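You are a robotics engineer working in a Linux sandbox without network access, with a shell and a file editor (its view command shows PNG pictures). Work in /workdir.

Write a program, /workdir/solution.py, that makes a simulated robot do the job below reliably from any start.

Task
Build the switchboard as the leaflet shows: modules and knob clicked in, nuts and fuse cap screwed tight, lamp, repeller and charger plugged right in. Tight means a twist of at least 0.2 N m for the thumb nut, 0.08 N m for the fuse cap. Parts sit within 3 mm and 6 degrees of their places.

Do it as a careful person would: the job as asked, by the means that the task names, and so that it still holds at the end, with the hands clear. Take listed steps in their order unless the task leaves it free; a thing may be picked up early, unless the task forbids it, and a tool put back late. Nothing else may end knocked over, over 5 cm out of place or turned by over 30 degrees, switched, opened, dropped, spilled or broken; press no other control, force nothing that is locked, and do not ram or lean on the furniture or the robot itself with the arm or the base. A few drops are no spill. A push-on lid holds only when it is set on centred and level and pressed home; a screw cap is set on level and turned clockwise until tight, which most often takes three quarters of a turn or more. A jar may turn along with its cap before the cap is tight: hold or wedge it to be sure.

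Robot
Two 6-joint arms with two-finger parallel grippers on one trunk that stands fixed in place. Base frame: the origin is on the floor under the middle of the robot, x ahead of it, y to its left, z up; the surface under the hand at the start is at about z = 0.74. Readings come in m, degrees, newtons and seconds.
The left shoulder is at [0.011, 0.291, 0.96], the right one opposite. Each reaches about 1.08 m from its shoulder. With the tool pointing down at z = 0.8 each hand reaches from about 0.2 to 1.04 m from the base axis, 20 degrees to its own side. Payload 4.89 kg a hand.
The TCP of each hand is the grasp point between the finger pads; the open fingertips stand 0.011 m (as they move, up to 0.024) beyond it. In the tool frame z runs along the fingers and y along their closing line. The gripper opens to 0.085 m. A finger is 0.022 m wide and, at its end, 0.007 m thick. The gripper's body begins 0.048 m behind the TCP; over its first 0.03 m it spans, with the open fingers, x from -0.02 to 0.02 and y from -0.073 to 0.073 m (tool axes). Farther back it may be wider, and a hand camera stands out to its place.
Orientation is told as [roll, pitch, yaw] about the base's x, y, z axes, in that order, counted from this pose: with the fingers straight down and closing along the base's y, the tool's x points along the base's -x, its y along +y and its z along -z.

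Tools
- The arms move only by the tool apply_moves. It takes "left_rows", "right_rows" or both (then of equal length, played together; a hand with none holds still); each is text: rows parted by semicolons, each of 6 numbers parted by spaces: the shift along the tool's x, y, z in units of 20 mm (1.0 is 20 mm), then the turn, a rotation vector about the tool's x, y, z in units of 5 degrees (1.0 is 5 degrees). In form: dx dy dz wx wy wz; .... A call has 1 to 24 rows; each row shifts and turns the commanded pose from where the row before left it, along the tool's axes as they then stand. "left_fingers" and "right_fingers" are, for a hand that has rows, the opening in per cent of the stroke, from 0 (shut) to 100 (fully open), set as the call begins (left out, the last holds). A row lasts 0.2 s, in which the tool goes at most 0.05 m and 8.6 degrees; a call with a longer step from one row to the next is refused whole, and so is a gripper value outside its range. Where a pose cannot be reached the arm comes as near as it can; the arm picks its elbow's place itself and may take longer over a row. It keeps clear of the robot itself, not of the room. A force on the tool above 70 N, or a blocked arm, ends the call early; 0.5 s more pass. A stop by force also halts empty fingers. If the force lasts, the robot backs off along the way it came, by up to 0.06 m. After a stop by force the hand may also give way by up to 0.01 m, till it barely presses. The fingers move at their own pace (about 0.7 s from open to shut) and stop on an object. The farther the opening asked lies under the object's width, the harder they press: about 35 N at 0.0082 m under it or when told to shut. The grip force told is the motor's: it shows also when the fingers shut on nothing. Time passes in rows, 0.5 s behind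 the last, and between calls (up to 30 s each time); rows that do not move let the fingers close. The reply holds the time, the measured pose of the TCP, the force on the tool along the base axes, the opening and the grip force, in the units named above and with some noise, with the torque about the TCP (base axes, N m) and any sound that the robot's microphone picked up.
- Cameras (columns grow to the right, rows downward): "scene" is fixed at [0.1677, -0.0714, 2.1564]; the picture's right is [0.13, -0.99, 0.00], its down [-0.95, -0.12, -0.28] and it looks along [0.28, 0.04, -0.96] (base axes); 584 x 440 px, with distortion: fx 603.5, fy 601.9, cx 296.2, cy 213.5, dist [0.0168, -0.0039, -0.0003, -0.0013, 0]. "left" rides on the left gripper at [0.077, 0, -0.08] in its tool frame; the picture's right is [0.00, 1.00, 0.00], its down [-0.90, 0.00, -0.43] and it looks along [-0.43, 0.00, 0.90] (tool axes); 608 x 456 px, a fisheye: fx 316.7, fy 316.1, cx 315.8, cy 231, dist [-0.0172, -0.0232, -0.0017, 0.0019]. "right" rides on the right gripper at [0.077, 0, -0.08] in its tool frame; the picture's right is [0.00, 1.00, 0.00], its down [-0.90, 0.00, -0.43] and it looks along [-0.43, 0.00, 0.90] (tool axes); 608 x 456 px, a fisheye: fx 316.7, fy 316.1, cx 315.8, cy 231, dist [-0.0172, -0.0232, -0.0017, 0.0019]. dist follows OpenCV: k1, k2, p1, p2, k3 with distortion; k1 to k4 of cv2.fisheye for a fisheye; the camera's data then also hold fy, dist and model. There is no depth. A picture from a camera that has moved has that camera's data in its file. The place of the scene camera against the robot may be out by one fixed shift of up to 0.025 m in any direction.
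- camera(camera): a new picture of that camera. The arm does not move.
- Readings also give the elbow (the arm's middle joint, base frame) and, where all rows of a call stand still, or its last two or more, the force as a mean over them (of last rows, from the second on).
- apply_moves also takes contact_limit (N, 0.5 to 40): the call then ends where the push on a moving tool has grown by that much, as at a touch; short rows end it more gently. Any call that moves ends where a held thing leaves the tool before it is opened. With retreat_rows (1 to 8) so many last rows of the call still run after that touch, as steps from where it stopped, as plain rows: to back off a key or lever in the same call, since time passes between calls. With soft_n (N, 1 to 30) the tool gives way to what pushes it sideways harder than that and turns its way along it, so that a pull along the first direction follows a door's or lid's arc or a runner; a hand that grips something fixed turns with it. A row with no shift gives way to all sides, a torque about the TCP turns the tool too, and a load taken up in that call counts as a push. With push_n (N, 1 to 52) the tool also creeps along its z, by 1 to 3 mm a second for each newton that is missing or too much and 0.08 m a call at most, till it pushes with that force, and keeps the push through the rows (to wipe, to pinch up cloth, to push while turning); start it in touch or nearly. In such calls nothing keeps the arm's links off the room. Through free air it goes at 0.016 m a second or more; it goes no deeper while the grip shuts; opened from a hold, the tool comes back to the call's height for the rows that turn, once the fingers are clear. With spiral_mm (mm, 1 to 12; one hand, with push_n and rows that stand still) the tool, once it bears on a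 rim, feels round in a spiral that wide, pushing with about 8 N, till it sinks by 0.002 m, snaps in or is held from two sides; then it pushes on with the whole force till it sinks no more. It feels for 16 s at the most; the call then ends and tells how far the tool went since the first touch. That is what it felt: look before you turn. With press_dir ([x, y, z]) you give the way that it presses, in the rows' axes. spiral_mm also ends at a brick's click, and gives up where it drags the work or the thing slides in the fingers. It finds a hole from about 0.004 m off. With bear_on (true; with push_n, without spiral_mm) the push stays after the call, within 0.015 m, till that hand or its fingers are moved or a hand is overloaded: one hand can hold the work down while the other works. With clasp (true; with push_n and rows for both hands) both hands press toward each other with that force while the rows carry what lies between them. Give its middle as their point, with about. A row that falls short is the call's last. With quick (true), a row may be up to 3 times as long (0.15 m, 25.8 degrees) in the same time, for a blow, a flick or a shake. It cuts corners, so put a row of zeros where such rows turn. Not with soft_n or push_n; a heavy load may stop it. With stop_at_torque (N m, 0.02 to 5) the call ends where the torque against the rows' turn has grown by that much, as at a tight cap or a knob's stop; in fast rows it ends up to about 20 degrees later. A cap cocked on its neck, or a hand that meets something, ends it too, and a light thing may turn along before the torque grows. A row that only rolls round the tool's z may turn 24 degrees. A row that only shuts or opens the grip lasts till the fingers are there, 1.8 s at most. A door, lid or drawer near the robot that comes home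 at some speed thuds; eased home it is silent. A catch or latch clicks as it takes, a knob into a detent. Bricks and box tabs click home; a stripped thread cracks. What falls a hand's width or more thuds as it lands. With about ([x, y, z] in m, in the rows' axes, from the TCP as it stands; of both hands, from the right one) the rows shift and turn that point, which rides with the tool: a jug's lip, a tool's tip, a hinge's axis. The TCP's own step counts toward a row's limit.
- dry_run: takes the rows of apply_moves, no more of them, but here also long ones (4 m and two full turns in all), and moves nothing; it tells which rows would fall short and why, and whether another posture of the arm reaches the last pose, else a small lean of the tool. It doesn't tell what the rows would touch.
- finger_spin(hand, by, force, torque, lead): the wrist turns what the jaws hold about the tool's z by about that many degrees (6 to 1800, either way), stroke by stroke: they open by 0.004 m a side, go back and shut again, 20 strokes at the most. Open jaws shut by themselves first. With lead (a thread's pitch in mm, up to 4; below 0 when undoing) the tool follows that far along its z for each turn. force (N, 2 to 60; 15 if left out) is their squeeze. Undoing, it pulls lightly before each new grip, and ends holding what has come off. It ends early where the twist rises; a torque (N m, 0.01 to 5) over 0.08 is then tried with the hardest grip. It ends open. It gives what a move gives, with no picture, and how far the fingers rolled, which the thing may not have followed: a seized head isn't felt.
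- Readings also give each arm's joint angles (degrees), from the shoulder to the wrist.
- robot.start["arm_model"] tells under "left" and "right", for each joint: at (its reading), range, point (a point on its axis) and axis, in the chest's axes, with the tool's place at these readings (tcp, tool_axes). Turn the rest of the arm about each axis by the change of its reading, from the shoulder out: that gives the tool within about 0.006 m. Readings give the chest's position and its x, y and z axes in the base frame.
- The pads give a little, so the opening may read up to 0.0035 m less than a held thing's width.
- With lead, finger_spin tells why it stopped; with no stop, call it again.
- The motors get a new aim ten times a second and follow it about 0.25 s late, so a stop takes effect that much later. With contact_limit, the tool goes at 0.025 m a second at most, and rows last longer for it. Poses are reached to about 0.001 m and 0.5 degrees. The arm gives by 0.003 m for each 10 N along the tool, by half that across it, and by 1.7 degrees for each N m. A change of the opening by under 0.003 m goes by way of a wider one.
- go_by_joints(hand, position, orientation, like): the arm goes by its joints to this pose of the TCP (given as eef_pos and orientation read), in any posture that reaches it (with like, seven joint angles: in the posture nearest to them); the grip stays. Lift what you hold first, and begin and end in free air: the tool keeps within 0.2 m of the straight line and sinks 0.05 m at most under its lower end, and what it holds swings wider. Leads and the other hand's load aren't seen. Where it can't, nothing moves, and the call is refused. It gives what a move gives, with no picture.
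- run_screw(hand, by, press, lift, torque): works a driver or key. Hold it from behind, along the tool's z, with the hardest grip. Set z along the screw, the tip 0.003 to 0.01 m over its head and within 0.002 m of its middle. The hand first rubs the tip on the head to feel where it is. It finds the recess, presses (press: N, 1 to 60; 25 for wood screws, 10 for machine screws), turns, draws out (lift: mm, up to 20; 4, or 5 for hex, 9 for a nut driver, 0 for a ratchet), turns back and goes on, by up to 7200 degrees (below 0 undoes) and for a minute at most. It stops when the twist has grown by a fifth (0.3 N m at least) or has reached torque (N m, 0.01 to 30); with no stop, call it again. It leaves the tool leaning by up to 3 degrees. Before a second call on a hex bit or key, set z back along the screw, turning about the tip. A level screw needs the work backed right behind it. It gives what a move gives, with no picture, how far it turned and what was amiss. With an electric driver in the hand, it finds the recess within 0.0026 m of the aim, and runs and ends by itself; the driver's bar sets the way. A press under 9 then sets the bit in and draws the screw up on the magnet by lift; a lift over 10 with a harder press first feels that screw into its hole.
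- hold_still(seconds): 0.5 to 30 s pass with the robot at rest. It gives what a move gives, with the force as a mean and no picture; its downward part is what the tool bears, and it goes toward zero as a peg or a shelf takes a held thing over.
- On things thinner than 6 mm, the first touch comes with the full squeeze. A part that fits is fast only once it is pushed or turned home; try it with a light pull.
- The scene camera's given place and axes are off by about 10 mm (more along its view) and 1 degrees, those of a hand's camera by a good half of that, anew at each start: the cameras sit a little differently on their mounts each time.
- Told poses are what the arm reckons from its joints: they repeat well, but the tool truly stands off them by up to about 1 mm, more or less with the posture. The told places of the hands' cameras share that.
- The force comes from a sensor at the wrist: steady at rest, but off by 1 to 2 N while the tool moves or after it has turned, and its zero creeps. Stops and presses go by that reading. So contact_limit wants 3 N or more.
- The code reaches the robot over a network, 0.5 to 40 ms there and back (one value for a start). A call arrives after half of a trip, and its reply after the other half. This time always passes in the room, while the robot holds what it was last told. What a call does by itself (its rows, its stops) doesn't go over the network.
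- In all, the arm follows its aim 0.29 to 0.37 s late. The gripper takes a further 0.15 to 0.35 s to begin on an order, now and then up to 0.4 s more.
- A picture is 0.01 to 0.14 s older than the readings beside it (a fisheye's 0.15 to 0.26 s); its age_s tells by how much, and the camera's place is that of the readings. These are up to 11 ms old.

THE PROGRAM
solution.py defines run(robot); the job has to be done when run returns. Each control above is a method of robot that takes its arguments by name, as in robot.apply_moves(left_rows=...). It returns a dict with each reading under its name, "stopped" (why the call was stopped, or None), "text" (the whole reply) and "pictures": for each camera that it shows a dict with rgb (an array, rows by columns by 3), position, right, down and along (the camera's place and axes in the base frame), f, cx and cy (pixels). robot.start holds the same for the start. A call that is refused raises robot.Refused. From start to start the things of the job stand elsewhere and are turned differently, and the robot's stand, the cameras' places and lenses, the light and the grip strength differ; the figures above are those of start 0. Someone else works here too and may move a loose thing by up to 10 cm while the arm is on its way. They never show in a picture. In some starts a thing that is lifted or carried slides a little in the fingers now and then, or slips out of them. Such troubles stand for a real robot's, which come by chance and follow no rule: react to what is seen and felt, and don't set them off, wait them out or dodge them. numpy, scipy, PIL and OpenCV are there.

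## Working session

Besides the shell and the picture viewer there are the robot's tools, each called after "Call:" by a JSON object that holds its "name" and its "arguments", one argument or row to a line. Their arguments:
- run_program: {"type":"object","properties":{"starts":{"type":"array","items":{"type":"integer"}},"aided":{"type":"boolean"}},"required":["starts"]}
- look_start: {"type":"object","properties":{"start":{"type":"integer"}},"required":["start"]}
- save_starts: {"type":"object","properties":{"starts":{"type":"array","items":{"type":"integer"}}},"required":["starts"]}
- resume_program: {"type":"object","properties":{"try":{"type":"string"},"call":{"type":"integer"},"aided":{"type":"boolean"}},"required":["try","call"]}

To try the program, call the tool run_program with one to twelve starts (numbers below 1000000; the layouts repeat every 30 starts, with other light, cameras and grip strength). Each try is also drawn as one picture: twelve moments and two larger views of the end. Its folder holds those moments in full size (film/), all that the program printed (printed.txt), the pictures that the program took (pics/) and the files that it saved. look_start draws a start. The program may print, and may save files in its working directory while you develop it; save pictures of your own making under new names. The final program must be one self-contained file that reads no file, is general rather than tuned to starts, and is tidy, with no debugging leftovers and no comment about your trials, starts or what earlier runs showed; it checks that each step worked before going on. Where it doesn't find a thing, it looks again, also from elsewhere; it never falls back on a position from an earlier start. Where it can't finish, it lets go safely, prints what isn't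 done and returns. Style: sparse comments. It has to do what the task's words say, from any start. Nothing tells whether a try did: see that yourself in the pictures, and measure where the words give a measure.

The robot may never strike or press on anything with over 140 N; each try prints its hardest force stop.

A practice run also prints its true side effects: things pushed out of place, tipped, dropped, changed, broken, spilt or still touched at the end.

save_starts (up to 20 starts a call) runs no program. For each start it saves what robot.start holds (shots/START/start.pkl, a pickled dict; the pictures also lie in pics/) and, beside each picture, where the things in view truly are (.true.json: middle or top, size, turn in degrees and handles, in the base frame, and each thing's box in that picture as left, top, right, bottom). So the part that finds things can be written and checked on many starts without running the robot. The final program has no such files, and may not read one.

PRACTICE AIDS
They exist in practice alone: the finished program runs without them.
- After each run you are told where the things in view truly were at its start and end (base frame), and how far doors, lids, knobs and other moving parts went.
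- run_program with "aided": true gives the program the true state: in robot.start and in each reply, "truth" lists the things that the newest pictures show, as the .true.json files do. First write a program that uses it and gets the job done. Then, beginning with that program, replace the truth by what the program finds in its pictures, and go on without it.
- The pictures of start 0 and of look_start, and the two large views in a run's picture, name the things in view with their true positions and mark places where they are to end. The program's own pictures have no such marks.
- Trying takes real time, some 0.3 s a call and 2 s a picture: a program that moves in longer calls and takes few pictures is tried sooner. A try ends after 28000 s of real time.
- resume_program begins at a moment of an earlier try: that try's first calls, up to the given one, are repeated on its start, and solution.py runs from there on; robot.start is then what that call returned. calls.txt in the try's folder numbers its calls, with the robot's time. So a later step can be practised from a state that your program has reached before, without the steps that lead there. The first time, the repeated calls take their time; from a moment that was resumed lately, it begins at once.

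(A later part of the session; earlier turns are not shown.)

```bash
cd /workdir && wc -l src/*.py && ls runs 2>/dev/null | tail -5; ls
```

```text
  239 src/a_geom.py
  226 src/b_things.py
  278 src/c_vision.py
  311 src/cc_find.py
  168 src/d_arm.py
  243 src/e_plan.py
  187 src/f_look.py
  262 src/g_job.py
 1914 total
030_start59
030_start6
031_start32
031_start49
031_start54
bak
dev
log.txt
pics
runs
shots
solution.py
src
start0
view
```

```bash
cd /workdir && cat src/g_job.py
```

```text
# ---------------------------------------------------------------- the job

# The squeeze (N), the twist to ask for and the least that will do (N m).
TIGHTEN = {NUT: (40, 0.32, 0.23), CAP: (22, 0.16, 0.11)}
TOUCH, FEEL, HOME = 4, 8, 24  # N


def entered(step, height):
    return height < (4 if step.kind.large else step.entry - 2) * MM


def begun(step, thing, place):
    """Whether a thing has already entered its seat."""
    turned = gap(thing.pose, place)[1] if thing.kind.period else thing.tilt
    off = (thing.pose - place)[:3, 3]
    return norm(off[:2]) < 2.5 * MM and turned < 8 and entered(step, off[2])


class Job(Lookout):
    def __init__(self, robot):
        super().__init__(robot)
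        self.done = {}

    def grip(self, arm, thing, plan, views):
        grasp, before = plan.grasp, thing.pose
        self.bench.tried.append(grasp)
        self.go(arm, up(before @ grasp.pose, 35), grasp.width + 2 * plan.slack)
        view, others = arm.look(), self.bench.but(thing)
        last = refine(copy.copy(thing), [view], others, (8, 5, 3), (3, 3, 0.5, 1, 1, 5))
        if last.support + max(last.likeness, 0) / 3 < 0.33 or norm(last.centre - thing.centre) > 4 * MM:
            raise Trouble(f'the {thing.kind.name} has moved')
        refine(thing, views + [view] * 2, others, (5, 3))
        thing.square_up()
        if gap(before, thing.pose)[1] > 8 or not arm.posture(thing.pose @ grasp.pose):
            thing.pose = shift(*thing.centre - apply(before, thing.shape.centre)) @ before
        T = thing.pose @ grasp.pose
        arm.settle(up(T, 28))
        arm.move(T, contact_limit=6)
        if gap(arm.tool, T)[0] > 3 * MM:
            raise Trouble('something is in the way of the fingers')
        arm.fingers(0)
        if abs(arm.width - grasp.width) > 4:
            raise Trouble(f'the fingers missed the {thing.kind.name}')
        off = inverse(arm.tool) @ T
        arm.held, arm.hold = thing, pose(rotation(rotvec(off) * EY), off[:3, 3] * (1, 0, 1)) @ inverse(grasp.pose)
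        arm.taken_from = thing.pose

    def let_go(self, arm, slack):
        arm.held = None
        arm.fingers(arm.width + 2 * slack)
        arm.rest()
        arm.lift(55)

    def set_down(self, arm, place, slack):
        thing = arm.held
        arm.lift(30)
        self.go(arm, up(place, 15) @ inverse(arm.hold))
        arm.move(up(arm.aim, -22), 0.003, contact_limit=3.5)
        thing.pose = arm.tool @ arm.hold
        self.let_go(arm, slack)

    def check_hold(self, arm, view):
        """Measures how the part lies in the fingers: as it was taken, sunk a little, or slid any way."""
        thing, start = arm.held, arm.tool @ arm.hold
        firm = fit(thing.shape, start, [view], (0.4, 0.3, 0.1, 0.05, 0.1, 0.1), (8, 5, 3), axes=arm.tool)
        sunk = fit(thing.shape, start, [view], (0.1, 0.1, 5, 0.1, 0.1, 0.1), (14, 8, 5, 3))
        slid = fit(thing.shape, start, [view], (5, 0.3, 5, 0.05, 8, 0.1), (24, 14, 8, 5, 3), axes=arm.tool)
        (thing.pose, support), _ = max((firm, 0), (sunk, 0.025), (slid, 0.1), key=lambda f: f[0][1] - f[1])
        arm.hold = inverse(arm.tool) @ thing.pose
        if support < 0.3 and thing.kind is not FUSE:
            raise Trouble(f'the {thing.kind.name} lies askew in the fingers')

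    def take_aim(self, arm, step, seat):
        """Holds the part over its seat and looks at both. Gives the pose where it belongs."""
        bench, host = self.bench, self.bench.the(step.host)
        arm.lift(30)
        self.go(arm, up(bench.the(BOX).pose @ seat, step.entry + 12) @ inverse(arm.hold))
        view = arm.look()
        self.check_hold(arm, view)
        self.sight_box([view], arm.held)
        local = inverse(host.seat) @ seat
        mouth = host.shape.near(up(local, step.entry)[:3, 3], step.kind.shape.radius + 0.02)
        seen, _ = fit(mouth, host.pose, [view], (0.5, 0.5, 0.05, 0.01, 0.01, 0.1), (4, 3), bench.but(host))
        play = ((seen - host.pose) @ local)[:2, 3].clip(-0.7 * MM, 0.7 * MM)
        return shift(*play) @ host.pose @ local

    def insert(self, arm, step, place):
        """Lowers the part and feels it into its seat. Tells whether it has entered."""
        def height():
            return 0 if arm.clicked else (arm.tool @ arm.hold - place)[2, 3]

        arm.settle(up(place, step.entry + 5) @ inverse(arm.hold))
        arm.move(up(arm.aim, -step.entry - 9), 0.003, contact_limit=TOUCH)
        if height() > min(step.entry / 2, 6) * MM:
            arm.press(FEEL, spiral_mm=4)
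        return entered(step, height())

    def bring_in(self, arm, step, seat):
        thing = arm.held
        for _ in range(3):
            place = self.take_aim(arm, step, seat)
            if not self.bench.ways(arm, up(place, 2) @ inverse(arm.hold), round(arm.width), [1], self.bench.but(thing), -MM):
                raise Trouble(f'the {thing.kind.name} has slid too far in the fingers')
            if self.insert(arm, step, place):
                return
        raise Trouble(f'the {thing.kind.name} does not go in')

    def tighten(self, arm, kind, place):
        """Runs a part down its thread and tightens it. Tells whether it took the twist."""
        def spin(by, force, torque):
            stopped = arm.read(self.robot.finger_spin(hand=arm.name, by=by, force=force, torque=torque, lead=1))['stopped']
            arm.aim = arm.tool.copy()
            arm.move(tool_at((*arm.tool[:2, 3], level), split_lean(arm.tool)[1]))
            slipped = re.search(r'about ([\d.]+) N m', stopped or '')
            return float(slipped[1]) if slipped else torque * ('torque asked' in (stopped or ''))

        arm.held = None
        squeeze, ample, least = TIGHTEN[kind]
        level = up(place @ grasps(kind, True)[0].pose, 2)[2, 3]
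        for _ in range(5):
            if spin(800, 15, 0.08) and any(spin(45, squeeze, torque) >= least for torque in (ample, least)):
                return True
        return False

    def make_fast(self, arm, kind, place):
        """Pushes or screws home a part that has entered its seat. Tells whether that felt right."""
        if kind in TIGHTEN:
            return self.tighten(arm, kind, place)
        if kind is FUSE:
            return True
        arm.press(FEEL if kind.large else HOME)
        if not (kind.large or arm.clicked):
            arm.press(HOME + 8)
        return kind.large or arm.clicked

    def sits(self, thing, seat, views):
        """Whether the views show a thing right down in its seat."""
        self.sight_box(views, thing)
        thing.pose, others = self.bench.the(BOX).pose @ seat, self.bench.but(thing)
        seen = refine(copy.copy(thing), views, others, (12, 8, 5, 3), (0.05, 0.05, 1, 1, 1, 1))
        if thing.kind is GRID:
            tell_from_twin(seen, views, others)
        off = (seen.centre - thing.centre) / MM
        return seen.support > 0.3 and off[2] < 2.2 and norm(off) < 4 and gap(seen.pose, thing.pose)[1] < 5

    def fit_in(self, arm, step, plan):
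        thing, case = arm.held, self.bench.the(BOX)
        seat = min(step.kind.alike(seat_of(step)), key=lambda T: gap(case.pose @ T, plan.place)[1])
        retaken = begun(step, thing, case.pose @ seat)
        if not retaken:
            arm.clicked = False
            self.bring_in(arm, step, seat)
        if step.kind in TIGHTEN and not (retaken and (thing.pose - case.pose @ seat)[2, 3] < 3 * MM):
            arm.press(FEEL)
            arm.press(5, turn_by=min(120, 165 - arm.roll))
            arm.rest()
        fast = self.make_fast(arm, step.kind, case.pose @ seat)
        thing.pose = case.pose @ seat
        self.let_go(arm, plan.leaving_slack if arm.held else 0)
        if not (self.sits(thing, seat, [arm.look()]) or self.sits(thing, seat, self.look_at(arm, thing.centre, 0.22))):
            raise Trouble(f'the {thing.kind.name} is not down in its seat')
        if not fast and (step.kind in TIGHTEN or not retaken):
            raise Trouble(f'the {thing.kind.name} is not fast')
        if not fast:
            print(f'The {thing.kind.name} is pressed home, but was not heard to click.')
        thing.seat, self.done[step] = seat, thing

    def attempt(self, arm, step):
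        bench = self.bench
        if self.box_in_doubt:
            self.find_box(arm)
        if self.noted:
            self.search_box(arm, step)
        else:
            self.note_box(arm)
        thing, views = self.locate(arm, step.kind)
        places = step.kind.alike(bench.the(BOX).pose @ seat_of(step))
        in_seat = any(begun(step, thing, place) for place in places)
        if plan := bench.plan(arm, thing, [thing.pose] if in_seat else places, True):
            self.grip(arm, thing, plan, views)
            self.fit_in(arm, step, plan)
        elif plan := not (in_seat or step.kind.large) and bench.detour(arm, thing, places):
            self.grip(arm, thing, plan, views)
            self.set_down(arm, plan.place, plan.leaving_slack)
        else:
            bench.things.append(bench.things.pop(bench.things.index(thing)))
            self.make_room(arm, thing)

    def make_room(self, arm, thing):
        """Sets aside the nearest loose neighbour of a thing."""
        bench = self.bench
        for other in sorted(bench.loose(), key=lambda t: norm(t.centre - thing.centre))[1:]:
            if norm(other.centre - thing.centre) < 0.1 and not other.kind.large and (views := self.study(arm, other)):
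                if plan := bench.aside(arm, other):
                    self.grip(arm, other, plan, views)
                    return self.set_down(arm, plan.place, plan.leaving_slack)
        raise Trouble(f'the {thing.kind.name} cannot be taken')

    def recover(self, arm):
        """Gets the hand clear, and sets down what it still holds."""
        with contextlib.suppress(Trouble):
            if arm.held:
                self.set_down(arm, *self.bench.refuge(arm))
                return
        if arm.held:
            with contextlib.suppress(Trouble):
                arm.move(up(arm.tool, -150), 0.004, contact_limit=TOUCH)
                arm.held.pose = arm.tool @ arm.hold
        if arm.lost:
            self.bench.things.remove(arm.lost)
            self.doubts += [arm.tool[:3, 3], arm.taken_from[:3, 3]]
            arm.lost = None
        self.let_go(arm, 3)

    def carry_out(self, arm, step):
        trouble, arm.clicked = f'the {step.kind.name} cannot be brought upright', False
        self.noted, self.bench.tried = None, []
        for _ in range(10):
            try:
                self.attempt(arm, step)
            except (Trouble, self.robot.Refused) as error:
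                trouble = error
                self.recover(arm)
            if step in self.done:
                return
        raise Trouble(trouble)

    def inspect(self):
        """Looks the board over, and counts as not done what has come out of its seat."""
        views = self.look_at(self.right, self.bench.the(COVER).centre, 0.25)
        for step, thing in list(self.done.items()):
            if step.kind in (NUT, KNOB, CAP, *PLUGS) and not self.sits(thing, thing.seat, views):
                self.done.pop(step).seat = None

    def work(self):
        to_do = [step for step in STEPS if step not in self.done]
        for arm, steps in itertools.groupby(to_do, lambda s: self.left if s.kind.large else self.right):
            for step in steps:
                self.carry_out(arm, step)
            if len(self.done) == len(STEPS):
                self.inspect()
            self.park(arm)

    def build(self):
        self.survey()
        for _ in range(2):
            self.work()


def run(robot):
    job = Job(robot)
    try:
        job.build()
    except (Trouble, robot.Refused) as trouble:
        print(f'Stopped: {trouble}')
        for arm in (job.left, job.right):
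            with contextlib.suppress(Trouble, robot.Refused):
                job.park(arm)
    left_over = [step.kind.name for step in STEPS if step not in job.done]
    print('Not fitted: ' + ', '.join(left_over) if left_over else 'The switchboard is built.')
```

```bash
cd /workdir && cat src/d_arm.py src/b_things.py
```

```text
# ---------------------------------------------------------------- arms

DOWN = pose(np.diag([-1.0, 1.0, -1.0]))
LENS_AXIS = unit(np.array([-0.4304, 0, 0.9026]))
MOUNT = pose(np.array([EY, np.cross(LENS_AXIS, EY), LENS_AXIS]).T, (0.07697, 0, -0.0797))
STROKE = 85.3


def tool_at(point, yaw=0.0, lean=0.0):
    """A tool pose; lean tips the fingers toward the way that yaw faces."""
    return shift(*point) @ turn(EZ, yaw) @ turn(EY, -lean) @ DOWN


def camera_at(point, yaw, dip):
    """The tool pose that puts the camera at point, looking dip degrees below the horizon."""
    return tool_at(point, yaw, 64.5 - dip) @ shift(*-MOUNT[:3, 3])


def camera_on(target, distance, yaw, dip):
    return camera_at(target, yaw, dip) @ shift(*-distance * LENS_AXIS)


def split_lean(T):
    """The rotation vector that leans a downward tool to T, and the yaw that remains."""
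    axis = np.cross(-EZ, T[:3, 2])
    lean = unit(axis) * np.radians(angle(-EZ, T[:3, 2]))
    return lean, heading(rotation(-lean) @ -T[:3, 0])


class Arm:
    def __init__(self, robot, name):
        self.robot, self.name = robot, name
        model = robot.start['arm_model'][name]
        points = np.array(model['point']) + robot.start['chest position']
        side = np.array(model['axis'][1])
        flat = points - np.outer((points - points[0]) @ side, side)
        self.base = points[0]
        self.offsets = (points[[3, 4, 6]] - points[0]) @ side
        self.upper, self.fore = norm(flat[3] - flat[1]), norm(flat[4] - flat[3])
        self.wrist = abs((points[6] - points[5]) @ model['axis'][5])
        self.hand = abs((np.array(model['tcp']) - model['point'][5]) @ model['axis'][6])
        self.white = np.full(3, 120.0)
        self.held = self.hold = self.taken_from = self.lost = None
        self.clicked = False
        self.read(robot.start)
        picture = robot.start['pictures'][name]
        axes = Rotation.from_matrix(np.array([picture['right'], picture['down'], picture['along']]).T)
        self.mount = inverse(self.tool) @ pose(axes.as_matrix(), picture['position'])
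        self.aim = self.tool.copy()

    def read(self, reply):
        self.reply = reply
        angles = Rotation.from_euler('xyz', reply[self.name + '_orientation'], degrees=True)
        self.tool = pose(angles.as_matrix(), reply[self.name + '_eef_pos']) @ DOWN
        self.width = reply[self.name + '_grip_width'] / MM
        self.roll = reply[self.name + '_joint angles'][6]
        for sound in re.findall('snap|click|pop', ' '.join(re.findall('heard:.*', reply['text']))):
            self.clicked = sound != 'pop'
        return reply

    def look(self):
        return View(self.robot.camera(camera=self.name)['pictures'][self.name], self)

    def posture(self, T):
        """The wrist's roll and balls (x, y, z, radius) round the arm's links, or None if out of reach."""
        z = T[:3, 2]
        wrist = T[:3, 3] - self.hand * z
        span = wrist - self.base
        if norm(span[:2]) < 0.25:
            return None
        a = np.arctan2(span[1], span[0]) - np.arcsin(self.offsets[2] / norm(span[:2]))
        ahead, side = np.array([np.cos(a), np.sin(a), 0]), np.array([-np.sin(a), np.cos(a), 0])
        axis = unit(np.cross(z, side))
        end = wrist - self.wrist * axis - self.offsets[2] * side
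        reach = norm(end - self.base)
        if not 0.17 < reach < self.upper + self.fore - 0.006 or abs(z @ side) > 0.9:
            return None
        rise = np.arcsin((end - self.base)[2] / reach) + np.arccos(
            (self.upper ** 2 + reach ** 2 - self.fore ** 2) / (2 * self.upper * reach))
        elbow = self.base + self.upper * (np.cos(rise) * ahead + np.sin(rise) * EZ)
        outward = -np.sign(self.offsets[2]) * side
        balls = [(*wrist - 0.02 * z, 0.056), (*wrist - (self.wrist + 0.02) * axis, 0.056),
                 (*end + 0.012 * outward, 0.056), ((*(elbow + end) / 2, 0.045)), (*elbow, 0.062)]
        return np.degrees(np.arctan2(np.cross(axis, T[:3, 0]) @ z, -axis @ T[:3, 0])), np.array(balls)

    def drawn_in(self, T):
        """A pose, shifted a little if it is just too far or too near for the arm."""
        inward = unit((self.base - T[:3, 3] + self.hand * T[:3, 2]) * (1, 1, 0))
        shifted = (shift(*mm * MM * inward) @ T for mm in sorted(range(-60, 61, 2), key=abs))
        return next(filter(self.posture, shifted), T)

    def send(self, path, opening=None, **options):
        """Plays a list of poses, one a row. Tells whether it got through without a stop."""
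        if opening is not None:
            options[self.name + '_fingers'] = float(np.clip(100 * opening / STROKE, 0, 100))
        for first in range(0, len(path), 24):
            poses = [self.aim] + path[first:first + 24]
            steps = [inverse(a) @ b for a, b in zip(poses, poses[1:])]
            rows = [np.r_[s[:3, 3] / 0.02, np.degrees(rotvec(s)) / 5] for s in steps]
            options[self.name + '_rows'] = ';'.join(' '.join(f'{v:.6f}' for v in row) for row in rows)
            stopped = self.read(self.robot.apply_moves(**options))['stopped']
            self.aim = poses[-1]
            if stopped and "row's line" in stopped:
                line = poses[-1][:3, 3] - poses[0][:3, 3]
                share = (self.tool - poses[0])[:3, 3] @ line / max(line @ line, 1e-9)
                self.aim = blend(poses[0], poses[-1], np.clip(share, 0, 1))
                if gap(self.aim, self.tool)[0] > 2 * MM or gap(self.aim, self.tool)[1] > 1:
                    self.aim = self.tool.copy()
            elif stopped or 'the measured one' in self.reply['text']:
                self.aim = self.tool.copy()
            if self.held and self.width < 3:
                self.held, self.lost = None, self.held
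                raise Trouble(f'the {self.lost.kind.name} slipped out')
            if stopped:
                return False
        return True

    @staticmethod
    def line(start, goal, step=0.04):
        distance, degrees = gap(start, goal)
        count = int(max(distance / step, degrees / 8)) + 1
        return [blend(start, goal, (i + 1) / count) for i in range(count)]

    def sweep(self, start, goal, step=0.04):
        """Like line, but the wrist turns the way that its range allows."""
        (lean_a, yaw_a), (lean_b, yaw_b) = split_lean(start), split_lean(goal)
        change = wrap(yaw_b - yaw_a)
        ends = self.posture(start), self.posture(goal)
        if ends[0] and ends[1]:
            change += 360 * round((ends[1][0] - ends[0][0] - change) / 360)
        degrees = abs(change) + np.degrees(norm(lean_b - lean_a))
        count = int(max(gap(start, goal)[0] / step, degrees / 8.4)) + 1
        return [pose(rotation(lean_a + s * (lean_b - lean_a)), start[:3, 3] + s * (goal - start)[:3, 3])
                @ turn(EZ, yaw_a + s * change) @ DOWN for s in np.arange(1, count + 1) / count]

    def move(self, goal, step=0.02, opening=None, **options):
        return self.send(self.line(self.aim, goal, step), opening, **options)

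    def rest(self):
        """A yielding call, after which the commanded pose is the measured one."""
        self.send([self.aim], soft_n=30)
        self.aim = self.tool.copy()

    def settle(self, goal):
        """Calls move the tool by whole mm and half degrees; this takes the nearest such step to goal."""
        self.rest()
        for _ in range(2):
            miss = inverse(self.tool) @ goal
            if np.abs(miss[:3, 3]).max() > 0.6 * MM or np.degrees(np.abs(rotvec(miss))).max() > 0.35:
                self.send(self.line(self.aim, goal, 0.004) + [goal], soft_n=30)
                self.aim = self.tool.copy()

    def fingers(self, opening):
        self.send([self.aim] * 3, opening)

    def lift(self, mm):
        self.aim = self.tool.copy()
        if not self.move(self.drawn_in(up(self.aim, mm)), 0.008):
            raise Trouble(self.reply['stopped'])
        self.aim = self.tool.copy()

    def press(self, force, turn_by=0, **options):
        """Pushes straight down."""
        path = self.line(self.aim, self.aim @ turn(EZ, turn_by))
        self.send(path + path[-1:] * 4, push_n=force, press_dir=(-self.aim[2, :3]).tolist(), **options)
        self.aim = self.tool.copy()


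# ---------------------------------------------------------------- the things of the job (mm)

BENCH_Z = 0.74
STUD_X, STUD_TOP, RIM = 90, 74, 54
GRID_THICK, COVER_THICK, TRAY_THICK = 5, 6, 8
NECK, FACE = 22, 32.5
PIN_X, PIN_LENGTH = 9.5, 17
SIDES = (-1, 1)


def finger_tip(opening):
    """How far the fingertips stand beyond the TCP."""
    return np.sqrt(57.5 ** 2 - (opening / 2 - 5.7) ** 2) - 33.1


@functools.cache
def gripper(opening):
    g, tip = opening / 2, finger_tip(opening)

    def link(side, *joints):
        return Solid([(sx * half, side * (y + r * np.cos(a)), z + r * np.sin(a)) for half, y, z, r in joints
                      for sx in SIDES for a in np.arange(8) * np.pi / 4], DARK, pitch=8)

    solids = [Solid([(sx * x, s * (g + y), tip - z) for sx in SIDES for y in (0, 7)
                     for x, z in ((8, 0), (10.1, 0.9), (11, 3), (11, 37.5))], DARK, crease=80) for s in SIDES]
    for s in SIDES:
        solids += [box(15, 6.5, tip - 40, tip - 7, DARK, y=s * (g + 10.25)),
                   link(s, (14, g + 7.5, tip - 44.5, 6.5), (17, 0.75 * g + 9, 0.75 * tip - 53, 6), (20, 13, -77, 6)),
                   link(s, (8, g + 7.5, tip - 44.5, 6), (8, g + 25.5, tip - 51, 5)),
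                   link(s, (14, g + 25.5, tip - 51, 5.5), (15, 57 + 0.15 * g, -62 - 0.62 * g, 6))]
    solids += [link(1, (16, -18, -54, 6), (16, 18, -54, 6), (20, -37, -85, 6), (20, 37, -85, 6), (20, 0, -100, 6)),
               lathe([(38, -205), (38, -100)], DARK, sides=12, pitch=20),
               box(27, 36, -120, -83, DARK, x=-43.5, pitch=10),
               Solid([(x, s * 15, z) for x, z in ((62, -95), (88, -82), (100, -104), (37, -126), (37, -115))
                      for s in SIDES], DARK, pitch=10)]
    return Shape(solids)


def surface_box():
    solids = [soft_box(244, 176, 0, 18, 4, WOOD, pitch=4), box(208, 130, 18, 21, CREAM, pitch=4),
              box(90, 14, 18, 18.5, CREAM, y=-76, pitch=4), box(13, 15, 27, 40, DARK, x=-60, y=72.5, pitch=8)]
    for s in SIDES:
        solids += [box(208, 4, 21, RIM, CREAM, y=s * 63, pitch=4), box(4, 122, 21, RIM, CREAM, x=s * 102, pitch=4),
                   rod(18, 21, RIM, CREAM, x=s * STUD_X), rod(5.6, RIM, STUD_TOP, BRASS, x=s * STUD_X)]
        solids += [box(148, 4, 21, 30, ORANGE, y=s * y, pitch=6) for y in (24, 42)]
    return solids


def frame(z0, z1, inner, outer, length, colour, **style):
    solids = [box(2 * length, 2 * inner, z0, z1, colour, pitch=3, **style)]
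    for s in SIDES:
        solids += [box(2 * length, 65 - outer, z0, z1, colour, y=s * (65 + outer) / 2, pitch=3, **style),
                   box(104 - length, 130, z0, z1, colour, x=s * (104 + length) / 2, pitch=3, **style)]
    return solids


def stud_holes(z):
    return [rod(6.7, z, z + 0.05, ANY, x=s * STUD_X) for s in SIDES]


def module_grid():
    walls = [(x, s * 33) for x in (-24, 0, 24) for s in SIDES] + [(-48, -33)]
    solids = stud_holes(GRID_THICK)
    for z0, z1, colour in ((GRID_THICK - 0.1, GRID_THICK, GREY), (0, GRID_THICK - 0.1, ANY)):
        solids += frame(z0, z1, 13.45, 52.6, 71.1, colour, faint=colour == ANY)
        solids += [box(2, 39.2, z0, z1, colour, x, y, pitch=3, faint=colour == ANY) for x, y in walls]
    return solids


def cover_plate():
    return [*frame(0, COVER_THICK, 8.7, 57, 72.4, CREAM), *stud_holes(COVER_THICK),
            box(79, 7.6, COVER_THICK, 21.3, CREAM)]


def module(width, colour, *rest):
    return [box(width - 2, 38, 0, NECK, DARK), box(width, 46, NECK, FACE, colour), *rest]


def socket(colour):
    return module(47, colour, *(rod(9, FACE, FACE + 0.2, ANY, x=s * PIN_X) for s in SIDES))


def rocker():
    return [Solid([(sx * 8.75, s * y, z) for sx in SIDES for y, z in ((0, FACE), (0, 35.2), (17.9, 36.7), (17.9, FACE))],
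                  WHITE) for s in SIDES]


def plug(*body):
    return [*body, *(lathe([(1.8, 0), (1.8, 1.5 - PIN_LENGTH), (1, -PIN_LENGTH)], ANY, s * PIN_X, sides=12, crease=80)
                     for s in SIDES)]


def bulb():
    return lathe([(16.1 * np.cos(a), 32 + 23.5 * np.sin(a)) for a in np.radians(np.arange(-31, 90, 14.5))],
                 YELLOW, crease=90)


class Kind:
    """A sort of thing.

    period is the turn about its z after which it is the same (0 if round), and twin a turn after which it
    only looks much the same. block is where the fingers take it: its size in x and y, its foot and its top,
    and the height for the fingertips when it is fitted.
    """

    def __init__(self, name, colour, solids, period=180, block=None, twin=None, leans=(90,)):
        self.name, self.colour, self.shape = name, colour, Shape(solids)
        self.period, self.block, self.twin = period, block, twin
        self.large = self.shape.radius > 0.1
        self.cell = np.clip(self.shape.radius / 14, 1.5 * MM, 9 * MM)
        self.skin, self.skin_colours = self.shape.skin(0.65 * self.cell)
        lying = [(lean, 0) for lean in leans] + [(180, 0)] + [(90, 90)] * bool(period)
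        self.rests = [self.turned(*rest) for rest in [(0, 0)] + lying * (not self.large)]

    def turned(self, lean, side):
        """The poses, about its centre, in which it leans so far toward one of its sides."""
        turns = 360 if lean % 180 else max(self.period, 1)
        return np.array([turn(EZ, yaw) @ turn(EX, lean) @ turn(EZ, side) @ shift(*-self.shape.centre)
                         for yaw in range(0, turns, 5 if self.large else 15)])

    def tumbles(self):
        """Its rests, and the ways in which it may lean on something."""
        leans = (13, 27, 42) if self.large else (22, 45, 68, 112, 135, 158)
        return self.rests + [self.turned(lean, side) for lean in leans for side in range(0, 180, 45 if self.period else 180)
                             if self.large or side % 90 == 0 or lean % 45 == 0]

    def alike(self, T):
        return [T @ turn(EZ, yaw) for yaw in range(0, 360, self.period or 30)]


class Thing:
    """seat is its pose on the box once it is fitted."""

    def __init__(self, kind, T):
        self.kind, self.shape, self.pose = kind, kind.shape, T
        self.seat = np.eye(4) if kind is BOX else None

    @property
    def centre(self):
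        return apply(self.pose, self.shape.centre)

    @property
    def foot(self):
        return apply(self.pose, self.shape.corners)[:, 2].min()

    @property
    def tilt(self):
        return angle(self.pose[:3, 2], EZ)

    def square_up(self):
        """Takes out a slight tilt, and the turn of a round thing about its axis."""
        R = self.pose[:3, :3]
        if self.kind is FUSE and R[2, 2] < -0.3:
            R = R * (-1, 1, -1)
        plumb = max(np.r_[R.T, -R.T], key=lambda axis: axis[2])
        if angle(plumb, EZ) < (0.7 if self.kind.large else 5):
            R = rotation(np.cross(plumb, EZ)) @ R
        if not self.kind.period:
            y = unit(np.cross(R[:, 2], EX if abs(R[2, 2]) > 0.999 else EZ))
            R = np.array([np.cross(y, R[:, 2]), y, R[:, 2]]).T
        self.pose = pose(R, self.centre) @ shift(*-self.shape.centre)


def overturned(z):
    return about(z * MM * EZ, turn(EY, 180))


WIDE, NARROW = (47, 46, NECK, FACE, NECK + 2), (23, 46, NECK, FACE, NECK + 2)
BOX = Kind('box', CREAM, surface_box(), 360, twin=turn(EZ, 180))
GRID = Kind('grid', GREY, module_grid(), 360, twin=turn(EZ, 180))
COVER = Kind('cover', CREAM, cover_plate())
WHITE_SOCKET = Kind('white socket', WHITE, socket(WHITE), 180, WIDE)
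RED_SOCKET = Kind('red socket', RED, socket(RED), 180, WIDE)
BLACK_SOCKET = Kind('black socket', DARK, socket(DARK), 180, WIDE)
SWITCH = Kind('switch', WHITE, module(23, WHITE, *rocker()), 180, NARROW)
FUSE_MODULE = Kind('fuse module', WHITE, module(23, WHITE, rod(15.8, FACE, 44, DARK), rod(7.4, 44, 44.05, ANY)),
                   180, NARROW)
PILOT = Kind('pilot light', WHITE, module(23, WHITE, box(14, 26, FACE, 33.6, ORANGE)), 180, NARROW)
DIMMER = Kind('dimmer', WHITE, module(23, WHITE, rod(19.5, FACE, 33.7, BLUE), rod(5.8, 33.7, 46, ANY)), 180, NARROW)
NUT = Kind('thumb nut', BRASS, [rod(24.8, 4.5, 13.7, BRASS), rod(14, 0, 4.5, BRASS), rod(5.5, 13.7, 13.75, ANY),
                                rod(5.5, -0.05, 0, ANY)], 0, (25, 25, 4.5, 13.7, 7), overturned(9.1), (48, 90))
FUSE = Kind('fuse', ANY, [rod(6.3, 0, 25, ANY)], 0, (6.3, 6.3, 0, 25, 16))
KNOB = Kind('knob', BLUE, [rod(20.5, 0, 15.5, BLUE), rod(7, -0.05, 0, ANY)], 0, (20.5, 20.5, 0, 15.5, 4),
            overturned(7.75))
CAP = Kind('fuse cap', DARK, [lathe([(11.2, 0), (11.2, 23.7), (9.9, 25)], DARK, sides=32), rod(17, -0.05, 0, ANY)],
           0, (22.5, 22.5, 0, 24, 12), overturned(12.5))
LAMP = Kind('lamp', YELLOW, plug(soft_box(40, 34, 0, 20, 4, WHITE), bulb()), 180, (40, 34, 0, 20, 4))
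REPELLER = Kind('repeller', GREEN, plug(soft_box(42, 40, 0, 30, 6.5, GREEN), box(32, 20, 29, 31.6, SKY)),
                180, (42, 40, 0, 30, 6))
CHARGER = Kind('charger', DARK, plug(soft_box(38, 25, 0, 44, 4.5, DARK)), 180, (38, 25, 0, 44, 15), overturned(22))
TRAY = Kind('parts tray', WOOD, [
    box(320, 270, 0, 8, WOOD, pitch=5), box(16, 16, 8, 17, WOOD, -120, -115), box(8, 8, 17, 17.1, ANY, -120, -115),
    *(box(14, 33, 8, 24.5, WOOD, 123, y) for y in (-85, 0, 85)),
    *(box(6, 25, 24.5, 24.6, ANY, 123, y) for y in (-85, 0, 85))], 360)
LEAFLET = Kind('leaflet', WHITE, [Solid([(x, s * 210, z) for x, z in ((-75, 0), (-75, 6), (74, 264), (90, 0))
                                         for s in SIDES], WHITE, pitch=6)], 360)
PLUGS = CHARGER, REPELLER, LAMP

# The leaflet's steps: the part, its seat on the box, how far above that it first touches, and what it sits on.
Step = collections.namedtuple('Step', 'kind x y z entry host')
MODULE_Z = RIM + GRID_THICK - NECK
STEPS = [
    Step(GRID, 0, 0, RIM, STUD_TOP - RIM, BOX),
    *(Step(kind, x, y, MODULE_Z, NECK, GRID) for kind, x, y in (
        (WHITE_SOCKET, -48, 33), (RED_SOCKET, 48, 33), (BLACK_SOCKET, 48, -33),
        (SWITCH, -12, 33), (SWITCH, 12, 33), (SWITCH, 12, -33),
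        (FUSE_MODULE, -60, -33), (PILOT, -36, -33), (DIMMER, -12, -33))),
    Step(COVER, 0, 0, RIM + GRID_THICK, STUD_TOP - RIM - GRID_THICK, BOX),
    *(Step(NUT, s * STUD_X, 0, RIM + GRID_THICK + COVER_THICK, 9, BOX) for s in SIDES),
    Step(FUSE, -60, -33, MODULE_Z + 33, 11, FUSE_MODULE),
    Step(KNOB, -12, -33, MODULE_Z + 34, 12, DIMMER),
    Step(CAP, -60, -33, MODULE_Z + 37.5, 20, FUSE_MODULE),
    *(Step(kind, x, y, MODULE_Z + FACE, PIN_LENGTH, host) for kind, x, y, host in (
        (CHARGER, 48, -33, BLACK_SOCKET), (REPELLER, 48, 33, RED_SOCKET), (LAMP, -48, 33, WHITE_SOCKET))),
]


def seat_of(step):
    return shift(step.x * MM, step.y * MM, step.z * MM)


def on_bench(T):
    return shift(*T[:2, 3], BENCH_Z) @ turn(EZ, heading(T[:3, 0]))
```

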